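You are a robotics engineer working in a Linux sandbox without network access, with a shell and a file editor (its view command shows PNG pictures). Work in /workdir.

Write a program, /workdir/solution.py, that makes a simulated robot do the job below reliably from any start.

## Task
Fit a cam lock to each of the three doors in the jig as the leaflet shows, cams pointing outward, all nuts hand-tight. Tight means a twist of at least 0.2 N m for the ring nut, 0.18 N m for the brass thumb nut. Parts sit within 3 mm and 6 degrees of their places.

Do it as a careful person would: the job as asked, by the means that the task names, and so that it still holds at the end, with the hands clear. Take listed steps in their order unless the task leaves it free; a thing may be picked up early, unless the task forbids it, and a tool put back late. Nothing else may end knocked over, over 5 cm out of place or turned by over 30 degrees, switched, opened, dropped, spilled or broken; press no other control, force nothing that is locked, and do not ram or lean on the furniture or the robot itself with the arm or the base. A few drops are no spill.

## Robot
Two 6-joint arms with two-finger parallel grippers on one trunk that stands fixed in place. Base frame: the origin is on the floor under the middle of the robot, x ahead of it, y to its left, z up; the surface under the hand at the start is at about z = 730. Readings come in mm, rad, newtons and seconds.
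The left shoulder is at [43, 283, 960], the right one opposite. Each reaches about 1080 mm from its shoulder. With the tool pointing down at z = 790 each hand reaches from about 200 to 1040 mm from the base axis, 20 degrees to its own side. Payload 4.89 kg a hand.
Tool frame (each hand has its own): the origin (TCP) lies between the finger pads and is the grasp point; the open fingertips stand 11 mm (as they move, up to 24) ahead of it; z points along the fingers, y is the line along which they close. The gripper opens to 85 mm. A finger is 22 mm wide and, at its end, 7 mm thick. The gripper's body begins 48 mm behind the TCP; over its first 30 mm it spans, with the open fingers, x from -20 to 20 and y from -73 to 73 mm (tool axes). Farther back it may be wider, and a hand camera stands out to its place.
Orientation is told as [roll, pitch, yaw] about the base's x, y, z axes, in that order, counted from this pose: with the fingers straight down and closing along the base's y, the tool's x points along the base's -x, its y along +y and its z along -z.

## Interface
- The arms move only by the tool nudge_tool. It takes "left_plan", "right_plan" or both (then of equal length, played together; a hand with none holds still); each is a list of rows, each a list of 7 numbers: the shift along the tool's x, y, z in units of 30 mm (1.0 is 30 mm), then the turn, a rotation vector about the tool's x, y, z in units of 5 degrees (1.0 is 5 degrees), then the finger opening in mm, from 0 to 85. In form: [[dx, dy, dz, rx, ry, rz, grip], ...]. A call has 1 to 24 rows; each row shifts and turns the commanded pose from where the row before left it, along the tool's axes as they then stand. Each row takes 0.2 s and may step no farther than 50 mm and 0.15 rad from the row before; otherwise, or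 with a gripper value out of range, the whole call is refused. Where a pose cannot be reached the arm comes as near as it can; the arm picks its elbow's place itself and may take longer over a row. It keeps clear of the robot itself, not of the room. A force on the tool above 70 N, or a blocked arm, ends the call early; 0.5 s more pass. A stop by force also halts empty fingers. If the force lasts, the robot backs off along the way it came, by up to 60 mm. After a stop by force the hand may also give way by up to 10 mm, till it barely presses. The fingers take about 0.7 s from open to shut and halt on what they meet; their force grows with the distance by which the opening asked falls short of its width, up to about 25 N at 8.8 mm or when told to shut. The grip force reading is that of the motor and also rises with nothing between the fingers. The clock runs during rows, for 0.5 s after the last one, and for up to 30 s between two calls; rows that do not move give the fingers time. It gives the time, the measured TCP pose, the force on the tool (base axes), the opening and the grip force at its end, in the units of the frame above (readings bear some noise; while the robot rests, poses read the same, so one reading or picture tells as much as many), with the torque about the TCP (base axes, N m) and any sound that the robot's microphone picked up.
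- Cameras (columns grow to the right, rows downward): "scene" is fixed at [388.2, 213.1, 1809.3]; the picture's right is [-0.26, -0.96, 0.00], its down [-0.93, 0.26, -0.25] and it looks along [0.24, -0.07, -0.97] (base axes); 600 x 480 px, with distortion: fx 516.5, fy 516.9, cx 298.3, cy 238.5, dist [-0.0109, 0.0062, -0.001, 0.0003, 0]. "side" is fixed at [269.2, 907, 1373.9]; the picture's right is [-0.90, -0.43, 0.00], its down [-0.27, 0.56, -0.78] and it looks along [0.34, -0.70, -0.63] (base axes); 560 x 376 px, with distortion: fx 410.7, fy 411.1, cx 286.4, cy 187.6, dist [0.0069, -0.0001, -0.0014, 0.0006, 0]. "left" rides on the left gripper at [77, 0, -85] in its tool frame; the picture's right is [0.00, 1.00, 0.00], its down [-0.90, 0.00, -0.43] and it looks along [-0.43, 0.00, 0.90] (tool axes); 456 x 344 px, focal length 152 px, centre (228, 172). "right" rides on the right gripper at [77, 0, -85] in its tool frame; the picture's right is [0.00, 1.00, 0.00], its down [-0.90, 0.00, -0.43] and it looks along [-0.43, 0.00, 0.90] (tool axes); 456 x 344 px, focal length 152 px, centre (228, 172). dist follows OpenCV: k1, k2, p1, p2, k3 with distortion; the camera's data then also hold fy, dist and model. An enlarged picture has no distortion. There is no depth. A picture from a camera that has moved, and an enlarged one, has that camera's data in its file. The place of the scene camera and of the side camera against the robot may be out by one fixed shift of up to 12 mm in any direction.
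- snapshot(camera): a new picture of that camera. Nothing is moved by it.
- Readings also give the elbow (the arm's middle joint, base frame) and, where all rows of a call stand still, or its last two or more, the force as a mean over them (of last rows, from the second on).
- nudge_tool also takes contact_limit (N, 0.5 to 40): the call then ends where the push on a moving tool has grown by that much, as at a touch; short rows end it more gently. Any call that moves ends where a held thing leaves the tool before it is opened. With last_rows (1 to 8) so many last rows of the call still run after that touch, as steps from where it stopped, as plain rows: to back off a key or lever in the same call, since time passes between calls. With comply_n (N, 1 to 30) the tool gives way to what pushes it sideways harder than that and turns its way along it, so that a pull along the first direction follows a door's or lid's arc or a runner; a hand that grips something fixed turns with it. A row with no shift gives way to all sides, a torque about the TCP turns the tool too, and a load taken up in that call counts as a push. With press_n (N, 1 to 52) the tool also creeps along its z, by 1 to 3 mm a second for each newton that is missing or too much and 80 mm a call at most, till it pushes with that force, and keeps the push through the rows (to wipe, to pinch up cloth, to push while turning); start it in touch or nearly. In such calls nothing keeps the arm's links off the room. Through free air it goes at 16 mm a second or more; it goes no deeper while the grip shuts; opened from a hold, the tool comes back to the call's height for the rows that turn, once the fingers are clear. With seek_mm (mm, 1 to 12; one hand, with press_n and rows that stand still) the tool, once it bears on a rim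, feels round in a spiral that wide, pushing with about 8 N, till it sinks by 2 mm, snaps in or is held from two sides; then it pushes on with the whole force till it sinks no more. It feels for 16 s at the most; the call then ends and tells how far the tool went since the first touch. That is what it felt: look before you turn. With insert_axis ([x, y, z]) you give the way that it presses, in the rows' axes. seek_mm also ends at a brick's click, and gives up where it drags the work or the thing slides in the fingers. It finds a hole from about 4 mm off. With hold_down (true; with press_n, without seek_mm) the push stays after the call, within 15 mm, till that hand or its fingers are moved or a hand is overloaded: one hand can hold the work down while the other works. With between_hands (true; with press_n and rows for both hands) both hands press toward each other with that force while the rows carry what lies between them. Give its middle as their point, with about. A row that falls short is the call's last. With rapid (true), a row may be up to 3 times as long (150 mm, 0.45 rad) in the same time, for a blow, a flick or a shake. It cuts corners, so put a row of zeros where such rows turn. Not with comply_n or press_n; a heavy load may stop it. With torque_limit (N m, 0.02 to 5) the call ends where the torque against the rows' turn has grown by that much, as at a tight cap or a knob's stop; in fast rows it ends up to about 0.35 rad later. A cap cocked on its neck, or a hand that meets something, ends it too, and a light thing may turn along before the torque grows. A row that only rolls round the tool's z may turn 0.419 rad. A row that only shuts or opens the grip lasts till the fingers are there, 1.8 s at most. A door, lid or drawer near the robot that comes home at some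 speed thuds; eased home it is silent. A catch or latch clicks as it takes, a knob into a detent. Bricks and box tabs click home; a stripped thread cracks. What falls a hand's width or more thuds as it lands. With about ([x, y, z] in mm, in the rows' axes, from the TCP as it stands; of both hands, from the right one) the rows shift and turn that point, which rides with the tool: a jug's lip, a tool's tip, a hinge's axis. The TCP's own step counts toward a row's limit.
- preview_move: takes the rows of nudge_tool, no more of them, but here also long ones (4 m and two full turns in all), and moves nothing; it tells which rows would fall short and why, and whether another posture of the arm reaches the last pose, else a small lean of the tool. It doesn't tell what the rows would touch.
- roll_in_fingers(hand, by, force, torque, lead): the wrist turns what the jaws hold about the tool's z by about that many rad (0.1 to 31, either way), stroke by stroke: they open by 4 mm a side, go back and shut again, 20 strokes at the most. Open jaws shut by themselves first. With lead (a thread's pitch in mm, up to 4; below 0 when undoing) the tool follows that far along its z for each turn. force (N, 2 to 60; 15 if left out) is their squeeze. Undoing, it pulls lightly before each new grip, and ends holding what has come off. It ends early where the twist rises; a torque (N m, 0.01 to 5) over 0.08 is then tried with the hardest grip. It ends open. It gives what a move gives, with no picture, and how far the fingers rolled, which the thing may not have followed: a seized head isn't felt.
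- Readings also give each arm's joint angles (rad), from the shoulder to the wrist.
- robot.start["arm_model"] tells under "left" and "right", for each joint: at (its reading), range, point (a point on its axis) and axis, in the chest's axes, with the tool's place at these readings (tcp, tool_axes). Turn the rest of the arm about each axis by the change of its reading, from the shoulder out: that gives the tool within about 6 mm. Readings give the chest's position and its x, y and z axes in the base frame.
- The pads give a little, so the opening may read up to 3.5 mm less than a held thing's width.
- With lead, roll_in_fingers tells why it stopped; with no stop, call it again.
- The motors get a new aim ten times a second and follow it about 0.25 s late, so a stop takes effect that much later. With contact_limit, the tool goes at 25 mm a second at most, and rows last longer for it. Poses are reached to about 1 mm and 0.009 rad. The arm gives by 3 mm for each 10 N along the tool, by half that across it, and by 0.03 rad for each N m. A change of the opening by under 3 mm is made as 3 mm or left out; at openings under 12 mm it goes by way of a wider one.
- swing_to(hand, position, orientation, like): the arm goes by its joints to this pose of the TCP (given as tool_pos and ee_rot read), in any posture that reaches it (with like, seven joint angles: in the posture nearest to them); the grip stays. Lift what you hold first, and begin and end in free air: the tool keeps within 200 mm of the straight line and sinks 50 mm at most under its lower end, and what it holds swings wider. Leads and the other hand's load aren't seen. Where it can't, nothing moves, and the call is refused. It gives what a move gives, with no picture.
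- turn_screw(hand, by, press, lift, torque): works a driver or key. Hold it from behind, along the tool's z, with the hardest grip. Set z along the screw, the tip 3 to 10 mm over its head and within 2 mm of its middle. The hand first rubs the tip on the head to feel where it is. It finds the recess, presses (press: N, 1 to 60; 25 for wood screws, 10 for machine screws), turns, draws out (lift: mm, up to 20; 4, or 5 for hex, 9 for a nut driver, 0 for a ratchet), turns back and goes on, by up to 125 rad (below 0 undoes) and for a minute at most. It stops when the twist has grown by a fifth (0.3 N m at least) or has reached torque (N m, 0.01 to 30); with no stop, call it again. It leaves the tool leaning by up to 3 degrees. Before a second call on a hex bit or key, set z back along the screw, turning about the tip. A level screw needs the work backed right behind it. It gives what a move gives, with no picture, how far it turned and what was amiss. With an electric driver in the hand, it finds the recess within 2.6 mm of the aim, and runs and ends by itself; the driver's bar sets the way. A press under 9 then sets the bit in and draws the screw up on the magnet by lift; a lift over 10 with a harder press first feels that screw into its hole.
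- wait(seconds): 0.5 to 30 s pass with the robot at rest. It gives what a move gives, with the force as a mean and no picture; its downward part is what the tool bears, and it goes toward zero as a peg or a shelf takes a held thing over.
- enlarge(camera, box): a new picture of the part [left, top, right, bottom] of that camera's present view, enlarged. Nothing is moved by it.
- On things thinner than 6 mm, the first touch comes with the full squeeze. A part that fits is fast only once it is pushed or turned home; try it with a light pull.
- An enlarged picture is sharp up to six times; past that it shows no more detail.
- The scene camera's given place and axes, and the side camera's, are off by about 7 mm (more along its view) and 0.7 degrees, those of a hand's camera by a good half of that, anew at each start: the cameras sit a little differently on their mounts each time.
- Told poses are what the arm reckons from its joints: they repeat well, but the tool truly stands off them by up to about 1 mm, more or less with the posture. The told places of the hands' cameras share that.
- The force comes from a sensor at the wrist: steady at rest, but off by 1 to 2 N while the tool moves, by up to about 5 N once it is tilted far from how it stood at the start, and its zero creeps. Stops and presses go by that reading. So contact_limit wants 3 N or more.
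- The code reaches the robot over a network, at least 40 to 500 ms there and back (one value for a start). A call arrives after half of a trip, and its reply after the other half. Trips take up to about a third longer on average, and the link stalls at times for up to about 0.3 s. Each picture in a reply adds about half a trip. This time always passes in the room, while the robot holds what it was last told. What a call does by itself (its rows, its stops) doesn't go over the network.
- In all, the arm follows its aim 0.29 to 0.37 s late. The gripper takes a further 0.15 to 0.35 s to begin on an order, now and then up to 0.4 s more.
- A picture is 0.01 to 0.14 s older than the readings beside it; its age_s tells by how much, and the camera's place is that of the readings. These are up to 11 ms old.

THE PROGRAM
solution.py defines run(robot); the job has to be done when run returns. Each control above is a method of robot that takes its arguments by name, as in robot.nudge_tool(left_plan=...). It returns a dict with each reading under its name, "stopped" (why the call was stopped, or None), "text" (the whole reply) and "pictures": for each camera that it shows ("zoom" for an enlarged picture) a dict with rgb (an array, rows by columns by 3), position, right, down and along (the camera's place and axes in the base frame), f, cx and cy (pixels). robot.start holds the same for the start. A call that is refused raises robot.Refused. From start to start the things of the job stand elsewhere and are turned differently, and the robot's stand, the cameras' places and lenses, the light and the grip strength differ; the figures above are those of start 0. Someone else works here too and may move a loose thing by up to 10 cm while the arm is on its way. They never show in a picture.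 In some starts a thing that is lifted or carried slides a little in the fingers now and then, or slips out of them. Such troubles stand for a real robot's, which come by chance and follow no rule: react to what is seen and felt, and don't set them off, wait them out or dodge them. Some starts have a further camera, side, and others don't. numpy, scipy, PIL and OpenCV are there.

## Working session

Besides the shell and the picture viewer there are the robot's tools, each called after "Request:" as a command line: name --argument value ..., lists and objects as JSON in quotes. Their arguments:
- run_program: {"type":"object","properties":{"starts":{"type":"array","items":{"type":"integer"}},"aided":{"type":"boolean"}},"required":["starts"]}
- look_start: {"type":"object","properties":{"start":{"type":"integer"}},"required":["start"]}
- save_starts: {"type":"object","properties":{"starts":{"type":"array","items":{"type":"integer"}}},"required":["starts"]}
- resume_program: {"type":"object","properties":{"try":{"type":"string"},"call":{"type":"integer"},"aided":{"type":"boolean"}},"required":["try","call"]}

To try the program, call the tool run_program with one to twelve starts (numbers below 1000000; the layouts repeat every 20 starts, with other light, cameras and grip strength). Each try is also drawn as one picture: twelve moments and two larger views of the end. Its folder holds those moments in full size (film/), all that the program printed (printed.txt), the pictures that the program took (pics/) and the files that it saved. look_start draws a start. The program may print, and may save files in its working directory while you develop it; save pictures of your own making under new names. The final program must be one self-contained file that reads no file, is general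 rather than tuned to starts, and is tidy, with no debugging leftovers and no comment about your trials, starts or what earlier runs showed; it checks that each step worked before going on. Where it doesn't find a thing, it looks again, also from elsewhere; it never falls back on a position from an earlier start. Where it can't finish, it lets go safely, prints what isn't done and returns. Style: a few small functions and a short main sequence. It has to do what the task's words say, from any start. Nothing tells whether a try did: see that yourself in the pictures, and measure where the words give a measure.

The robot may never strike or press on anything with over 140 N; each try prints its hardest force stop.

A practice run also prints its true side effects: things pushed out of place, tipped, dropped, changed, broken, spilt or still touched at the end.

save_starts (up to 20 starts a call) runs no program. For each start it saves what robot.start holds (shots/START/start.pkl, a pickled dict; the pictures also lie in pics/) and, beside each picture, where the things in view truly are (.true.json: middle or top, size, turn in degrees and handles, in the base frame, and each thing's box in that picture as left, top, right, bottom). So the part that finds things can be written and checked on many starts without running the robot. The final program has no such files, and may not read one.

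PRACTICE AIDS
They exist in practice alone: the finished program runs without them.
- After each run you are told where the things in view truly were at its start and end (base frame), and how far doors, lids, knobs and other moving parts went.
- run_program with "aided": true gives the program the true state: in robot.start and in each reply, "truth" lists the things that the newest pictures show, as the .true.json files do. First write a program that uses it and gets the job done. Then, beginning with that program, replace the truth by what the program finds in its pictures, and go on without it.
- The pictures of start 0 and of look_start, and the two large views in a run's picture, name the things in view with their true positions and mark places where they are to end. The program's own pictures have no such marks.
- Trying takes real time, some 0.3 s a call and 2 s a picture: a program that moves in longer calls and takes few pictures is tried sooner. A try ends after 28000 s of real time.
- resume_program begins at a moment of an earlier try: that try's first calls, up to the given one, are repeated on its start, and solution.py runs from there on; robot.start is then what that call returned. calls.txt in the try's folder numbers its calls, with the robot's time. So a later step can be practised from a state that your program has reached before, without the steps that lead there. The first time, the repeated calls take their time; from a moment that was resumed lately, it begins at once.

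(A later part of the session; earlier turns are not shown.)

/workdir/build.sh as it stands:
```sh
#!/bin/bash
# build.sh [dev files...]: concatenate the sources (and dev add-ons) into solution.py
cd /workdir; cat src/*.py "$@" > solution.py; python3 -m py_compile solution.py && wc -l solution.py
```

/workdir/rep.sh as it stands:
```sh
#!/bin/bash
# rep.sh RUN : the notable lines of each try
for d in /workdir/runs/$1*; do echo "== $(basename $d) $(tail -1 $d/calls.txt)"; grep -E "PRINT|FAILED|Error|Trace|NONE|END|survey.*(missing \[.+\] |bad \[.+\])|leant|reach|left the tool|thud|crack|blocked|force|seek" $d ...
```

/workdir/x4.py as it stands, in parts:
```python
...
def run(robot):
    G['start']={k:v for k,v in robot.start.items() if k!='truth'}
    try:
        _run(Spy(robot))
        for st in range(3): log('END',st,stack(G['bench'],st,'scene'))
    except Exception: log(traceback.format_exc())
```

```bash
cd /workdir; ./rep.sh 022 150
```

```text
== 022_start100 994 1924.1 s snapshot
249 450   > nudge_tool {} ['stopped in row 8 (left hand): the held thing left the tool; the commanded pose is now the measured one']
249 450 PRINT Trying again: the left arm did not get there: stopped in row 8 (left hand): the held thing left the tool; the commanded pose is now the 
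257 460 locate door NONE [0.21]
392 712 PRINT Trying again: the ring nut is not on its seat.
701 1275   > nudge_tool {} ['stopped in row 6 (left hand): the held thing left the tool; the commanded pose is now the measured one']
701 1275 PRINT Trying again: the left arm did not get there: stopped in row 6 (left hand): the held thing left the tool; the commanded pose is now the
709 1284 locate cam NONE [0.17]
742 1343   > nudge_tool {'press_n': 8, 'seek_mm': 3} ['the right tool went since the first touch: [-1.2, 1.8, -0.2]', 'stopped in row 3 (right hand): 
776 1406   > nudge_tool {'press_n': 8, 'seek_mm': 3} ['the left tool went since the first touch: [-2.0, 2.2, -5.1]', 'stopped in row 3 (left hand): it
857 1598   > nudge_tool {'press_n': 8, 'seek_mm': 3} ['the left tool went since the first touch: [-4.4, 0.8, 0.5]', 'stopped in row 3 (left hand): it 
991 1923 PRINT All three locks are fitted.
992 1923 END 0 door z756 y-1 barrel z768 y3 cam z775 y2 ring z765 y-13 brass z785 y-40
993 1923 END 1 barrel z768 y-3 door z756 y-1 cam z775 y-3 brass z785 y-43 ring z765 y-19
994 1923 END 2 cam z775 y0 barrel z768 y0 door z756 y-1 ring z765 y-5 brass z785 y134
== 022_start101 859 1317.2 s snapshot
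53 77 survey 15 missing [] bad ['lock barrel [ 812.3 -246.2  746.9] t97.7 y65.1 | true d[ 4.7 -3.8 -7.9] y-132.0 t98']
98 156 PRINT Trying again: the lock barrel is no longer where it was.
106 166 locate lock barrel NONE [0.2]
125 171 survey 14 missing [] bad ['lock barrel [ 812.3 -246.3  746.9] t97.7 y65.3 | true d[ 4.7 -3.7 -7.9] y-132.0 t98']
229 357 PRINT Trying again: the lock barrel does not stand.
237 368 locate lock barrel NONE [0.19]
321 497 PRINT Trying again: the lock barrel does not stand.
329 507 locate lock barrel NONE [0.19]
415 639 PRINT Trying again: the lock barrel does not stand.
423 649 locate lock barrel NONE [0.21]
502 772 PRINT Trying again: the lock barrel does not stand.
510 783 locate lock barrel NONE [0.2]
592 910 PRINT Trying again: the lock barrel does not stand.
600 920 locate lock barrel NONE [0.19]
681 1046 PRINT Trying again: the lock barrel does not stand.
689 1056 locate lock barrel NONE [0.19]
768 1179 PRINT Trying again: the lock barrel does not stand.
776 1190 locate lock barrel NONE [0.2]
853 1310 PRINT Trying again: the lock barrel does not stand.
853 1310 PRINT Stopped: the lock barrel of door 3 could not be fitted. Not done: lock barrel 3, door 1, door 2, door 3, ring nut 1, ring nut 2, ring n
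857 1317 END 0 barrel z768 y0
858 1317 END 1 barrel z768 y0
859 1317 END 2 
== 022_start102 647 652.4 s snapshot
132 219   > nudge_tool {} ['stopped in row 5 (left hand): the held thing left the tool; the commanded pose is now the measured one']
132 219 PRINT Trying again: the left arm did not get there: stopped in row 5 (left hand): the held thing left the tool; the commanded pose is now the 
140 229 locate lock barrel NONE [0.19]
197 315 locate lock barrel NONE [0.25]
197 315 PRINT Trying again: the lock barrel is not where it was seen.
205 326 locate lock barrel NONE [0.14]
256 402 locate lock barrel NONE [0.26]
256 402 PRINT Trying again: the lock barrel is not where it was seen.
264 412 locate lock barrel NONE [0.15]
327 419 survey 13 missing [] bad ['lock barrel [721.4 539.4 763.7] t79.8 y8.5 | true d[ -90.4 -229.4    4.3] y-90.0 t0']
333 450 locate lock barrel NONE [0.14]
333 450 PRINT Trying again: the lock barrel is not where it was seen.
341 460 locate lock barrel NONE [0.18]
404 466 survey 13 missing [] bad ['lock barrel [644.  443.7 780.2] t10.9 y-1.0 | true d[ -13.  -133.7  -12.2] y-90.0 t0']
410 498 locate lock barrel NONE [0.11]
410 498 PRINT Trying again: the lock barrel is not where it was seen.
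418 508 locate lock barrel NONE [0.18]
481 514 survey 13 missing [] bad ['lock barrel [717.9 522.4 767. ] t96.4 y12.1 | true d[ -86.9 -212.4    1. ] y-90.0 t0']
487 547 locate lock barrel NONE [0.14]
487 547 PRINT Trying again: the lock barrel is not where it was seen.
495 557 locate lock barrel NONE [0.19]
558 563 survey 13 missing [] bad ['lock barrel [625.9 527.3 779.8] t1.2 y108.1 | true d[   5.1 -217.3  -11.8] y-90.0 t0']
564 595 locate lock barrel NONE [0.11]
564 595 PRINT Trying again: the lock barrel is not where it was seen.
572 606 locate lock barrel NONE [0.18]
635 611 survey 13 missing [] bad ['lock barrel [626.  527.4 779.8] t1.4 y105.9 | true d[   5.  -217.4  -11.8] y-90.0 t0']
641 644 locate lock barrel NONE [0.09]
641 644 PRINT Trying again: the lock barrel is not where it was seen.
641 644 PRINT Stopped: the lock barrel of door 3 could not be fitted. Not done: lock barrel 3, door 1, door 2, door 3, ring nut 1, ring nut 2, ring nu
645 652 END 0 barrel z768 y0
646 652 END 1 barrel z768 y0
647 652 END 2 
== 022_start103 186 326.1 s snapshot
174 310   > nudge_tool {} ['left hand out of reach, approached as far as the arm can: row 18 (row 18: the arm would meet the other arm; short by 1.0 m
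175 310   > nudge_tool {} ['left hand out of reach, approached as far as the arm can: row 1 (row 1: the arm would meet the other arm; short by 1.0 mm 
175 310 PRINT Trying again: the left arm did not get there: out of reach.
176 312   > nudge_tool {} ['left hand out of reach, approached as far as the arm can: row 1 (row 1: the arm would meet the other arm; short by 3.0 mm 
176 312 PRINT Trying again: the left arm did not get there: out of reach.
177 314   > nudge_tool {} ['left hand out of reach, approached as far as the arm can: row 1 (row 1: the arm would meet the other arm; short by 3.0 mm 
177 314 PRINT Trying again: the left arm did not get there: out of reach.
178 316   > nudge_tool {} ['left hand out of reach, approached as far as the arm can: row 1 (row 1: the arm would meet the other arm; short by 3.0 mm 
178 316 PRINT Trying again: the left arm did not get there: out of reach.
179 318   > nudge_tool {} ['left hand out of reach, approached as far as the arm can: row 1 (row 1: the arm would meet the other arm; short by 3.0 mm 
179 318 PRINT Trying again: the left arm did not get there: out of reach.
180 320   > nudge_tool {} ['left hand out of reach, approached as far as the arm can: row 1 (row 1: the arm would meet the other arm; short by 3.0 mm 
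180 320 PRINT Trying again: the left arm did not get there: out of reach.
181 322   > nudge_tool {} ['left hand out of reach, approached as far as the arm can: row 1 (row 1: the arm would meet the other arm; short by 3.0 mm 
181 322 PRINT Trying again: the left arm did not get there: out of reach.
182 324   > nudge_tool {} ['left hand out of reach, approached as far as the arm can: row 1 (row 1: the arm would meet the other arm; short by 3.0 mm 
182 324 PRINT Trying again: the left arm did not get there: out of reach.
182 324 PRINT Stopped: the lock barrel of door 3 could not be fitted. Not done: lock barrel 3, door 1, door 2, door 3, ring nut 1, ring nut 2, ring nu
183 326   > nudge_tool {} ['left hand out of reach, approached as far as the arm can: row 1 (row 1: the arm would meet the other arm; short by 3.0 mm 
184 326 END 0 barrel z768 y0
185 326 END 1 barrel z768 y0
186 326 END 2 
== 022_start104 415 624.2 s snapshot
255 424 PRINT Trying again: there is no way to grip the door.
263 436 locate door NONE [0.17]
277 453 PRINT Trying again: there is no way to grip the door.
285 464 locate door NONE [0.16]
299 480 PRINT Trying again: there is no way to grip the door.
307 490 locate door NONE [0.18]
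321 507 PRINT Trying again: there is no way to grip the door.
329 517 locate door NONE [0.18]
343 534 PRINT Trying again: there is no way to grip the door.
351 545 locate door NONE [0.18]
365 562 PRINT Trying again: there is no way to grip the door.
373 572 locate door NONE [0.18]
387 589 PRINT Trying again: there is no way to grip the door.
395 599 locate door NONE [0.18]
409 616 PRINT Trying again: there is no way to grip the door.
409 616 PRINT Stopped: the door of door 3 could not be fitted. Not done: door 3, ring nut 1, ring nut 2, ring nut 3, cam 1, cam 2, cam 3, thumb nut 1,
413 624 END 0 barrel z768 y0 door z756 y0
414 624 END 1 barrel z768 y2 door z756 y0
415 624 END 2 barrel z768 y0
== 022_start105 327 442.4 s snapshot
153 254 PRINT Trying again: there is no way to grip the door.
161 264 locate door NONE [0.15]
177 281 PRINT Trying again: there is no way to grip the door.
185 291 locate door NONE [0.16]
195 296 survey 12 missing [] bad ['cam [671.  -92.2 742.4] t0.4 y87.1 | true d[18.  -0.8  6.6] y-93.0 t0']
201 307 PRINT Trying again: there is no way to grip the door.
209 316 locate door NONE [0.16]
219 322 survey 12 missing [] bad ['cam [671.1 -92.2 742.3] t0.1 y86.9 | true d[17.9 -0.8  6.7] y-93.0 t0']
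225 332 PRINT Trying again: there is no way to grip the door.
233 342 locate door NONE [0.16]
249 358 PRINT Trying again: there is no way to grip the door.
257 368 locate door NONE [0.18]
267 373 survey 12 missing [] bad ['cam [671.  -92.2 742.4] t0.2 y87.3 | true d[18.  -0.8  6.6] y-93.0 t0']
273 384 PRINT Trying again: there is no way to grip the door.
281 394 locate door NONE [0.16]
297 410 PRINT Trying again: there is no way to grip the door.
305 419 locate door NONE [0.15]
315 425 survey 12 missing [] bad ['cam [671.  -92.2 742.4] t0.3 y87.2 | true d[18.  -0.8  6.6] y-93.0 t0']
321 435 PRINT Trying again: there is no way to grip the door.
321 435 PRINT Stopped: the door of door 3 could not be fitted. Not done: door 1, door 2, door 3, ring nut 1, ring nut 2, ring nut 3, cam 1, cam 2, cam
325 442 END 0 barrel z768 y1
326 442 END 1 barrel z768 y0
327 442 END 2 barrel z768 y0
== 022_start106 1052 2124.4 s snapshot
83 86 survey 15 missing [] bad ['lock barrel [ 764.2 -173.   745.8] t101.1 y167.4 | true d[ 3.8 -5.  -7.8] y-5.0 t100', 'lock barrel [519.8  14.7 751.
99 144   > nudge_tool {} ['stopped in row 6 (left hand): the held thing left the tool; the commanded pose is now the measured one']
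99 144 PRINT Trying again: the left arm did not get there: stopped in row 6 (left hand): the held thing left the tool; the commanded pose is now the m
107 154 locate lock barrel NONE [0.17]
756 1457   > nudge_tool {'press_n': 8, 'seek_mm': 3} ['the left tool went since the first touch: [-2.5, 1.5, 0.4]', 'stopped in row 3 (left hand): it 
791 1521   > nudge_tool {'press_n': 8, 'seek_mm': 3} ['the left tool went since the first touch: [-1.7, -1.2, 0.0]', 'stopped in row 3 (left hand): it
1049 2123 PRINT All three locks are fitted.
1050 2123 END 0 door z756 y-1 cam z775 y1 barrel z768 y2 ring z765 y134 brass z785 y1
1051 2123 END 1 barrel z768 y0 door z756 y-1 cam z775 y0 ring z765 y-152 brass z785 y-4
1052 2123 END 2 barrel z768 y-1 door z756 y-1 cam z775 y-2 ring z765 y-111 brass z785 y-137
== 022_start107 1020 1784.1 s snapshot
145 246   > nudge_tool {} ['stopped in row 5 (right hand): the held thing left the tool; the commanded pose is now the measured one']
145 246 PRINT Trying again: the right arm did not get there: stopped in row 5 (right hand): the held thing left the tool; the commanded pose is now th
153 255 locate lock barrel NONE [0.17]
173 278 PRINT Trying again: the lock barrel is no longer where it was.
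181 287 locate lock barrel NONE [0.17]
680 1124   > nudge_tool {} ['stopped in row 5 (left hand): the held thing left the tool; the commanded pose is now the measured one']
680 1124 PRINT Trying again: the left arm did not get there: stopped in row 5 (left hand): the held thing left the tool; the commanded pose is now the
688 1132 locate cam NONE [0.18]
709 1162   > nudge_tool {} ['stopped in row 3 (left hand): the held thing left the tool; the commanded pose is now the measured one']
710 1163 PRINT Trying again: the fingers did not close on the cam.
718 1172 locate cam NONE [0.17]
778 1265   > nudge_tool {'press_n': 8, 'seek_mm': 3} ['the right tool went since the first touch: [-1.8, -1.6, -4.5]', 'stopped in row 3 (right hand):
811 1316   > nudge_tool {'press_n': 8, 'seek_mm': 3} ['the left tool went since the first touch: [0.6, -0.6, -5.1]', 'stopped in row 3 (left hand): it
1017 1784 PRINT All three locks are fitted.
1018 1784 END 0 barrel z768 y1 door z756 y-1 cam z775 y1 ring z765 y103 brass z785 y-154
1019 1784 END 1 barrel z768 y-3 door z756 y-1 cam z775 y-3 ring z765 y38 brass z785 y55
1020 1784 END 2 barrel z768 y1 door z756 y-1 cam z775 y0 ring z765 y147 brass z785 y86
== 022_start108 1177 1905.8 s snapshot
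211 387   > nudge_tool {'press_n': 8, 'seek_mm': 3} ['the left tool went since the first touch: [-0.6, -1.6, -19.7]', 'stopped in row 3 (left hand): i
281 499   > nudge_tool {'press_n': 8, 'seek_mm': 3} ['the left tool went since the first touch: [1.0, -2.0, -0.3]', 'stopped in row 3 (left hand): it 
666 1174 PRINT Trying again: the barrel does not stay straight.
747 1281 PRINT Trying again: the barrel does not stay straight.
816 1380 PRINT Trying again: the ring nut does not take.
887 1484 PRINT Trying again: the ring nut does not take.
958 1587 PRINT Trying again: the ring nut does not take.
1029 1691 PRINT Trying again: the ring nut does not take.
1100 1794 PRINT Trying again: the ring nut does not take.
1171 1896 PRINT Trying again: the ring nut does not take.
1171 1896 PRINT Stopped: the ring nut of door 3 could not be fitted. Not done: ring nut 3, cam 1, cam 2, cam 3, thumb nut 1, thumb nut 2, thumb nut 3
1175 1905 END 0 barrel z768 y3 door z756 y-1 ring z765 y171
1176 1905 END 1 barrel z768 y4 door z756 y-1 ring z765 y-71
1177 1905 END 2 barrel z768 y3 door z756 y-1 ring z765 y-39
== 022_start109 2250 3409.6 s snapshot
162 289 locate lock barrel NONE [0.25]
162 289 PRINT Trying again: the lock barrel is not where it was seen.
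170 301 locate lock barrel NONE [0.2]
211 368   > nudge_tool {} ['stopped in row 4 (right hand): the held thing left the tool; the commanded pose is now the measured one']
211 368 PRINT Trying again: the right arm did not get there: stopped in row 4 (right hand): the held thing left the tool; the commanded pose is now th
219 379 locate lock barrel NONE [0.2]
293 506 PRINT Trying again: the lock barrel does not stand.
301 517 locate lock barrel NONE [0.19]
381 654 PRINT Trying again: the lock barrel does not stand.
389 665 locate lock barrel NONE [0.19]
449 766   > nudge_tool {} ['stopped in row 6 (right hand): the held thing left the tool; the commanded pose is now the measured one']
449 766 PRINT Trying again: the right arm did not get there: stopped in row 6 (right hand): the held thing left the tool; the commanded pose is now th
457 777 locate lock barrel NONE [0.19]
638 1082   > nudge_tool {} ['stopped in row 16 (left hand): the held thing left the tool; the commanded pose is now the measured one']
638 1082 PRINT Trying again: the left arm did not get there: stopped in row 16 (left hand): the held thing left the tool; the commanded pose is now th
646 1091 locate ring nut NONE [0.17]
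919 1557 PRINT Trying again: the barrel does not stay straight.
1001 1662 PRINT Trying again: the barrel does not stay straight.
1036 1710 PRINT Trying again: the right arm did not get there: out of reach.
1112 1810 PRINT Trying again: the barrel does not stay straight.
1296 2107 PRINT Trying again: the barrel does not stay straight.
1363 2203 PRINT Trying again: the ring nut does not take.
1541 2464   > nudge_tool {} ['stopped in row 7 (left hand): the held thing left the tool; the commanded pose is now the measured one']
1541 2464 PRINT Trying again: the left arm did not get there: stopped in row 7 (left hand): the held thing left the tool; the commanded pose is now th
1549 2474 locate thumb nut NONE [0.29]
1599 2560 PRINT Trying again: the fingers did not close on the thumb nut.
1607 2570 locate thumb nut NONE [0.22]
1652 2576 survey 3 missing [] bad ['thumb nut [624.7  76.5 773.1] t96.1 y40.5 | true d[ 51.3  30.5 -14.1] y135.0 t27']
1817 2971 locate thumb nut NONE [0.26]
1817 2971 PRINT Trying again: the thumb nut is not where it was seen.
1825 2980 locate thumb nut NONE [0.25]
1870 2985 survey 1 missing [] bad ['thumb nut [625.1  76.5 772.3] t83.9 y32.6 | true d[27.9 -4.5 12.7] y-18.0 t0']
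1876 3013 locate thumb nut NONE [0.28]
1876 3013 PRINT Trying again: the thumb nut is not where it was seen.
1884 3022 locate thumb nut NONE [0.24]
1929 3029 survey 1 missing [] bad ['thumb nut [693.1  -5.  772.7] t77.5 y24.0 | true d[-40.1  77.   12.3] y-18.0 t0']
1935 3056 locate thumb nut NONE [0.23]
1935 3056 PRINT Trying again: the thumb nut is not where it was seen.
1943 3066 locate thumb nut NONE [0.24]
1988 3072 survey 1 missing [] bad ['thumb nut [693.1  -5.  772.7] t77.5 y23.9 | true d[-40.1  77.   12.3] y-18.0 t0']
1994 3100 locate thumb nut NONE [0.23]
1994 3100 PRINT Trying again: the thumb nut is not where it was seen.
2002 3110 locate thumb nut NONE [0.24]
2047 3115 survey 1 missing [] bad ['thumb nut [715.3  19.2 772.7] t77.3 y-35.1 | true d[-62.3  52.8  12.3] y-18.0 t0']
2053 3144 locate thumb nut NONE [0.26]
2053 3144 PRINT Trying again: the thumb nut is not where it was seen.
2061 3154 locate thumb nut NONE [0.25]
2106 3160 survey 1 missing [] bad ['thumb nut [715.3  19.2 772.7] t77.3 y-35.0 | true d[-62.3  52.8  12.3] y-18.0 t0']
2112 3189 locate thumb nut NONE [0.26]
2112 3189 PRINT Trying again: the thumb nut is not where it was seen.
2120 3199 locate thumb nut NONE [0.24]
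2247 3409 PRINT All three locks are fitted.
2248 3409 END 0 door z756 y-1 barrel z768 y1 cam z775 y1 ring z765 y146 brass z785 y132
2249 3409 END 1 barrel z768 y4 door z756 y-1 cam z775 y1 ring z765 y135 brass z785 y125
2250 3409 END 2 cam z775 y3 barrel z768 y3 door z756 y-1 brass z785 y-107 ring z765 y119
```

```bash
cd /workdir
sed -n '/===== lock barrel 2/,$p' runs/022_start101/out.txt | head -42 | cut -c1-170
```

```text
161 238 ===== lock barrel 2
168 249 locate lock barrel [ 816.8 -250.1  738.2] t98.1 y47.4 | true d[0.2 0.1 0.8] y-132.0 t98 [0.47]
168 249 plan right None
168 249 plan left None
168 249 plan right open 28 lean 96 slant 2 roll 36 tip [-2.3 -1.9 17.9]
173 259 picked [ 814.3 -247.8  760.5] F[-0.4  0.   0.1] T[-0.03 -0.04 -0.01] w17.2/20
175 266   > nudge_tool {'contact_limit': 4} ['stopped in row 11 (right hand): CONTACT']
177 269 put down lock barrel [ 512.  -299.6  738.3] t98.0 y-28.9 | true d[-0.  -0.4  0.7] y152.0 t98
183 278 locate lock barrel [ 512.  -299.8  738.3] t98.7 y-28.1 | true d[-0.  -0.2  0.7] y152.0 t98 [0.47]
183 278 plan right None
183 278 plan left None
183 278 plan right open 28 lean 96 slant 4 roll -72 tip [-1.9 -2.3 17.9]
191 293 picked [ 512.3 -296.1  759.5] F[-0.1 -0.1  0. ] T[ 0.   -0.05  0.  ] w17.6/20
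193 298   > nudge_tool {'contact_limit': 4} ['stopped in row 11 (right hand): CONTACT']
195 301 put down lock barrel [ 512.8 -301.3  738.2] t98.2 y-27.3 | true d[0.2 1.3 0.8] y152.0 t98
201 307 locate lock barrel [ 512.7 -300.8  738.4] t98.6 y-27.8 | true d[0.3 0.8 0.6] y152.0 t98 [0.46]
201 307 plan right None
201 307 plan left None
201 307 plan right open 28 lean 96 slant 3 roll -72 tip [-1.9 -2.3 17.9]
207 319 picked [ 513.5 -298.   759.5] F[ 0.8 -0.6  0.1] T[0.07 0.09 0.  ] w17.6/20
209 325   > nudge_tool {'contact_limit': 4} ['stopped in row 11 (right hand): CONTACT']
211 328 put down lock barrel [ 512.5 -300.3  739. ] t97.7 y-26.9 | true d[-0.5  0.3  0. ] y152.0 t98
217 334 locate lock barrel [ 512.3 -300.2  738.4] t98.8 y-27.2 | true d[-0.3  0.2  0.6] y152.0 t98 [0.44]
217 334 plan right None
217 334 plan left None
217 334 plan right open 28 lean 96 slant 3 roll -73 tip [-1.9 -2.3 17.9]
225 348 picked [ 513.7 -296.5  760. ] F[ 0.1 -0.1 -0.1] T[-0.01  0.01 -0.01] w17.2/19
227 354   > nudge_tool {'contact_limit': 4} ['stopped in row 11 (right hand): CONTACT']
229 357 put down lock barrel [ 511.8 -300.9  738.8] t97.8 y-27.1 | true d[0.2 0.9 0.2] y151.0 t98
229 357 PRINT Trying again: the lock barrel does not stand.
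237 368 locate lock barrel NONE [0.19]
251 377 survey 13 missing [] bad []
257 389 locate lock barrel [ 511.9 -300.7  738.8] t98.4 y-28.3 | true d[0.1 0.7 0.2] y151.0 t98 [0.43]
257 389 plan right None
257 389 plan left None
257 389 plan right open 28 lean 96 slant 4 roll -71 tip [-1.9 -2.3 17.9]
263 401 picked [ 511.8 -297.2  760.8] F[ 0.6 -0.3  0.3] T[ 0.01  0.03 -0.01] w17.6/20
265 407   > nudge_tool {'contact_limit': 4} ['stopped in row 11 (right hand): CONTACT']
267 410 put down lock barrel [ 512.8 -300.6  738.8] t98.1 y-27.4 | true d[0.2 0.6 0.2] y152.0 t98
273 416 locate lock barrel [ 512.7 -300.6  738.5] t98.7 y-28.2 | true d[0.3 0.6 0.5] y152.0 t98 [0.45]
273 416 plan right None
273 416 plan left None
```

```bash
cd /workdir && grep -E "^(2[2-9][0-9]) " runs/022_start109/out.txt | cut -c1-170 | head -34
```

```text
230 387 survey 13 missing [] bad []
236 401 locate lock barrel [ 508.8 -290.1  738.6] t98.6 y-15.8 | true d[ 0.2 -0.9  0.4] y-17.0 t98 [0.39]
236 401 plan right None
236 401 plan left None
236 401 plan right open 28 lean 96 slant 4 roll -77 tip [-0.5 -2.9 17.9]
244 417 picked [ 510.1 -286.1  760.6] F[0.5 0.1 0.2] T[-0.01  0.07 -0.02] w16.4/21
246 423   > nudge_tool {'contact_limit': 4} ['stopped in row 8 (right hand): CONTACT']
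248 426 put down lock barrel [ 512.2 -300.5  742.4] t98.1 y-21.8 | true d[ 0.8 -1.5 -3.4] y-22.0 t98
254 432 locate lock barrel [ 512.8 -300.9  737.8] t98.4 y-22.5 | true d[ 0.2 -1.1  1.2] y-22.0 t98 [0.4]
254 432 plan right None
254 432 plan left None
254 432 plan right open 28 lean 96 slant 5 roll -71 tip [-0.5 -2.9 17.9]
259 443 picked [ 512.  -297.6  759.9] F[0.9 0.  0.4] T[0.   0.09 0.01] w16.4/21
261 449   > nudge_tool {'contact_limit': 4} ['stopped in row 10 (right hand): CONTACT']
263 452 put down lock barrel [ 512.6 -299.9  738.3] t98.0 y-21.7 | true d[-1.6 -1.1  0.7] y-21.0 t98
269 459 locate lock barrel [ 511.4 -300.1  738.4] t99.2 y-21.8 | true d[-0.4 -0.9  0.6] y-21.0 t98 [0.39]
269 459 plan right None
269 459 plan left None
269 459 plan right open 28 lean 96 slant 6 roll -72 tip [-0.5 -2.9 17.9]
275 472 picked [ 511.1 -297.   760.7] F[ 0.5 -0.5  0.3] T[ 0.06  0.04 -0.03] w16.4/21
277 478   > nudge_tool {'contact_limit': 4} ['stopped in row 10 (right hand): CONTACT']
279 481 put down lock barrel [ 512.8 -300.7  738.6] t97.7 y-21.7 | true d[-0.8 -0.3  0.4] y-22.0 t98
285 488 locate lock barrel [ 511.9 -300.5  738.1] t98.6 y-22.0 | true d[ 0.1 -0.5  0.9] y-22.0 t98 [0.42]
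285 488 plan right None
285 488 plan left None
285 488 plan right open 28 lean 96 slant 5 roll -75 tip [-1.  -2.8 17.9]
289 497 picked [ 514.4 -298.3  760.9] F[ 0.5 -0.2  2.3] T[ 0.01  0.02 -0.01] w16.8/20
291 503   > nudge_tool {'contact_limit': 4} ['stopped in row 10 (right hand): CONTACT']
293 506 put down lock barrel [ 513.2 -300.8  738.7] t98.1 y-22.5 | true d[-1.2 -0.2  0.3] y-21.0 t98
293 506 PRINT Trying again: the lock barrel does not stand.
```

```bash
cd /workdir; ls; wc -l src/*.py
```

```text
__pycache__
build.sh
dev.py
dev_collect.py
ds.py
ed.py
hm.py
listt.py
meas.py
mont.py
off.py
old
pics
reach.py
rep.sh
runs
shots
solution.py
src
start0
t1.py
t10.py
t11.py
t12.py
t13.py
t14.py
t15.py
t2.py
t2s.py
t3.py
t4.py
t5.py
t6.py
t7.py
t8.py
t9.py
tmp
vt.py
vw.py
x1.py
x2.py
x3.py
x4.py
x5.py
   86 src/a_head.py
   39 src/b_cam.py
  270 src/c_vision.py
  149 src/d_arm.py
  104 src/e_parts.py
  261 src/f_bench.py
  120 src/g_grasp.py
  107 src/h_fit.py
   95 src/h_nuts.py
   90 src/i_main.py
 1321 total
```

```bash
cd /workdir; cat src/a_head.py src/b_cam.py src/d_arm.py
```

```text
"""Fit a cam lock to each of the three doors in the jig, in the order of the leaflet.

Lengths are in mm and poses are 4 x 4 matrices in the base frame.
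"""
import contextlib
import copy
import functools
import itertools
from dataclasses import dataclass

import cv2
import numpy as np
from scipy import ndimage
from scipy.spatial import ConvexHull
from scipy.spatial.transform import Rotation

DEG = np.pi / 180
UP = np.array([0., 0., 1.])


class Failed(Exception):
    """A step did not work."""


# ---------------------------------------------------------------- geometry

def shift(x=0., y=0., z=0.):
    pose = np.eye(4)
    pose[:3, 3] = x, y, z
    return pose


def turn(x=0., y=0., z=0.):
    pose = np.eye(4)
    pose[:3, :3] = Rotation.from_rotvec([x, y, z]).as_matrix()
    return pose


def frame(origin, z, x):
    """The pose at origin with this z axis and its x axis as near to x as it can be."""
    z = unit(z)
    y = unit(np.cross(z, x))
    pose = np.eye(4)
    pose[:3] = np.c_[np.cross(y, z), y, z, origin]
    return pose


def mean_pose(poses):
    mean = np.mean(poses, 0)
    return frame(mean[:3, 3], mean[:3, 2], mean[:3, 0])


def unit(v):
    return v / np.maximum(np.linalg.norm(v, axis=-1, keepdims=True), 1e-9)


def apply(pose, points):
    return np.asarray(points, float) @ pose[:3, :3].T + pose[:3, 3]


def inverse(pose):
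    return np.linalg.inv(pose)


def rotation_vector(pose):
    return Rotation.from_matrix(pose[:3, :3]).as_rotvec()


def tilt(pose):
    return np.arccos(np.clip(pose[2, 2], -1, 1))


def yaw(pose):
    return np.arctan2(pose[1, 0], pose[0, 0])


def wrap(angle, period=2 * np.pi):
    return (angle + period / 2) % period - period / 2


def heading(angle):
    return np.array([np.cos(angle), np.sin(angle), 0.])


def distance(a, b):
    return np.linalg.norm(np.subtract(a, b), axis=-1)


# ---------------------------------------------------------------- cameras

def blur(image, sigma):
    return cv2.GaussianBlur(image.astype(np.float32), (0, 0), sigma)


def picture_pose(picture):
    return frame(picture['position'], np.array(picture['along']), np.array(picture['right']))


class Camera:
    """A fixed camera, or the one on an arm's hand. fix corrects its told pose."""

    def __init__(self, robot, name, arm=None):
        self.robot, self.name, self.arm, self.fix = robot, name, arm, np.eye(4)
        picture = robot.start['pictures'][name]
        self.f, self.centre = picture['f'], np.array([picture['cx'], picture['cy']])
        self.size = np.array(picture['rgb'].shape[1::-1])
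        self.mounts = []
        self.told(picture)

    @property
    def carrier(self):
        return self.arm.tool if self.arm else np.eye(4)

    def told(self, picture):
        """The told pose of a picture, steadied by the arm's own reading."""
        self.mounts.append(inverse(self.carrier) @ picture_pose(picture))
        return self.carrier @ mean_pose([self.mounts[-1], mean_pose(self.mounts)])

    def look(self, point, radius):
        """An enlarged view of what lies within radius of the point."""
        seen = apply(inverse(self.carrier @ mean_pose(self.mounts) @ self.fix), point)
        half = self.size / self.size[1] * np.clip(radius * self.f / seen[2], self.size[1] / 12, self.size[1] / 2 - 1)
        middle = np.clip(seen[:2] / seen[2] * self.f + self.centre, half, self.size - half)
        box = [int(round(x)) for x in (*(middle - half), *(middle + half))]
        return View(self.robot.enlarge(camera=self.name, box=box)['pictures']['zoom'], self)


# ---------------------------------------------------------------- arms

SIDE_WALL, BACK_WALL = -550, 1040       # y and x that the arms keep clear of


def fingertip(opening):
    """How far the fingertips stand ahead of the TCP."""
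    return np.sqrt(57.5 ** 2 - (opening / 2 - 5.5) ** 2) - 33


def block(low, high, spacing):
    """Points all over the faces of a box."""
    axes = [np.linspace(a, b, int(np.ceil((b - a) / spacing)) + 1) for a, b in zip(low, high)]
    points = np.stack(np.meshgrid(*axes), -1).reshape(-1, 3)
    return points[((points == low) | (points == high)).any(1)]


PALM = np.vstack([block((-22, -68, -95), (22, 68, -46), 7), block((-44, -44, -300), (44, 44, -72), 11),
                  block((44, -22, -125), (102, 22, -64), 7)])


@functools.lru_cache(None)
def hand_points(opening, width):
    """Points on the hand, in the tool frame, with the room that its fingers sweep in closing on this width."""
    tip = fingertip(width)
    finger = np.vstack([block((-11, width / 2 + 2, tip - 32), (11, opening / 2 + 7, tip), 2.5),
                        block((-8, opening / 2 + 7, tip - 32), (8, opening / 2 + 13, tip - 7), 3),
                        block((-20, width / 2, -48), (20, opening / 2 + 32, tip - 32), 6)])
    return np.vstack([finger, finger * [1, -1, 1], PALM])


class Arm:
    """One arm with its gripper and hand camera. Moves are reckoned from the measured pose."""

    def __init__(self, robot, side):
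        self.robot, self.side, self.reply, self.grip = robot, side, robot.start, 85.
        self.sign = 1 if side == 'left' else -1
        self.shoulder = robot.start['arm_model'][side]['point'][0] + np.array(robot.start['chest position'])
        self.camera = Camera(robot, side, self)
        self.parking = self.hand(self.shoulder + ([200, 190, 40] if side == 'left' else [250, 30, 40]))
        self.part, self.held = None, None       # the part in its fingers, and its pose in the tool frame

    def read(self, name):
        return np.array(self.reply[f'{self.side}_{name}'])

    @property
    def tool(self):
        pose = shift(*self.read('tool_pos'))
        pose[:3, :3] = Rotation.from_euler('xyz', self.read('ee_rot')).as_matrix() @ np.diag([-1., 1., -1.])
        return pose

    @property
    def width(self):
        return float(self.read('gripper_width'))

    def blinds(self):
        """The planes of the finger pads, which hide things from the camera."""
        half, tip = self.width / 2, fingertip(min(self.width, 85))
        pads = [block((-11, half + .3, tip - 38), (11, half + 7.5, tip), 99) * [1, side, 1] for side in (1, -1)]
        return [ConvexHull(apply(self.tool, pad)).equations for pad in pads]

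    def body(self, pose, opening, width):
        """Points on the hand and the wrist with the tool at pose."""
        inner = self.wrist(pose[:3, 3], pose[:3, 2])[1]
        return np.vstack([apply(pose, hand_points(opening, width)), inner + 80 * sphere(60)])

    def wrist(self, point, z):
        """The middles of the two wrist joints, and the axis of the shoulder, elbow and inner wrist joint."""
        outer = point - 242 * z
        out = (outer - self.shoulder)[:2]
        bearing = np.arctan2(out[1], out[0]) + self.sign * np.arcsin(133.3 / max(np.linalg.norm(out), 140))
        across = heading(bearing + np.pi / 2)
        return outer, outer - 100 * unit(np.cross(z, across)), across

    def hand(self, point, z=-UP, roll=0.):
        """The tool pose at point with the fingers along z and the last joint at roll."""
        outer, inner, _ = self.wrist(np.array(point, float), unit(z))
        return frame(point, z, inner - outer) @ turn(z=roll)

    def over(self, point, offset, z=-UP, roll=0.):
        """The tool pose from which the point lies at offset."""
        pose = self.hand(point, z, roll)
        for _ in range(3):
            pose = self.hand(point - pose[:3, :3] @ offset, z, roll)
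        return pose

    def roll(self, pose):
        return yaw(inverse(self.hand(pose[:3, 3], pose[:3, 2])) @ pose)

    def stretch(self, pose):
        _, inner, across = self.wrist(pose[:3, 3], pose[:3, 2])
        return np.linalg.norm(np.cross(inner - self.shoulder, across))

    def reaches(self, pose):
        _, inner, across = self.wrist(pose[:3, 3], pose[:3, 2])
        forearm = inner + 127 * self.sign * across
        return (250 < self.stretch(pose) < 800 and abs(self.roll(pose)) < 168 * DEG
                and abs(across @ pose[:3, 2]) < np.sin(72 * DEG) and forearm[1] > SIDE_WALL + 70)

    def path(self, start, goal, step=45.):
        """Poses along a straight line, with the last joint kept within its range."""
        rolls = self.roll(start), self.roll(goal)
        swing = np.hypot(np.arccos(np.clip(start[:3, 2] @ goal[:3, 2], -1, 1)), rolls[1] - rolls[0])
        count = int(max(distance(start[:3, 3], goal[:3, 3]) / step, swing / .14)) + 1
        while True:
            poses = [self.hand(start[:3, 3] * (1 - t) + goal[:3, 3] * t, start[:3, 2] * (1 - t) + goal[:3, 2] * t,
                               rolls[0] * (1 - t) + rolls[1] * t) for t in np.linspace(0, 1, count + 1)]
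            if all(np.linalg.norm(rotation_vector(inverse(a) @ b)) < .148 for a, b in zip(poses, poses[1:])):
                return poses[1:]
            count += 1

    def play(self, steps, rest=0, **how):
        """Make these steps, each in the tool's own axes. Gives the reason for an early stop, or None."""
        rows = [np.r_[step[:3, 3] / 30, rotation_vector(step) / (5 * DEG), self.grip].tolist()
                for step in steps + [np.eye(4)] * rest]
        for first in range(0, len(rows), 24):
            self.reply = self.robot.nudge_tool(**{f'{self.side}_plan': rows[first:first + 24]}, **how)
            if self.reply['stopped']:
                break
        return self.reply['stopped']

    def move(self, *goals, step=45., rest=2, **how):
        poses = [pose for start, goal in zip((self.tool,) + goals, goals) for pose in self.path(start, goal, step)]
        return self.play([inverse(a) @ b for a, b in zip([self.tool] + poses, poses)], rest, **how)

    def spin(self, angle, step=.41, **how):
        """Turn about the tool's axis, clockwise as the wrist sees it."""
        count = int(abs(angle) / step) + 1
        return self.play([turn(z=angle / count)] * count, **how)

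    def go(self, *goals, **how):
        """Move through free air."""
        stopped = self.move(*goals, **how)
        if stopped or distance(self.tool[:3, 3], goals[-1][:3, 3]) > 8:
            raise Failed(f'the {self.side} arm did not get there: {stopped or "out of reach"}')

    def settle(self, goal, within=.25):
        """Make up for the small error that a move leaves."""
        for _ in range(4):
            error = inverse(self.tool) @ goal
            if np.linalg.norm(error[:3, 3]) < within and np.linalg.norm(rotation_vector(error)) < .006:
                break
            self.go(goal)

        self.grip = float(np.clip(opening, 0, 85))
        self.play([], rest=3)
```

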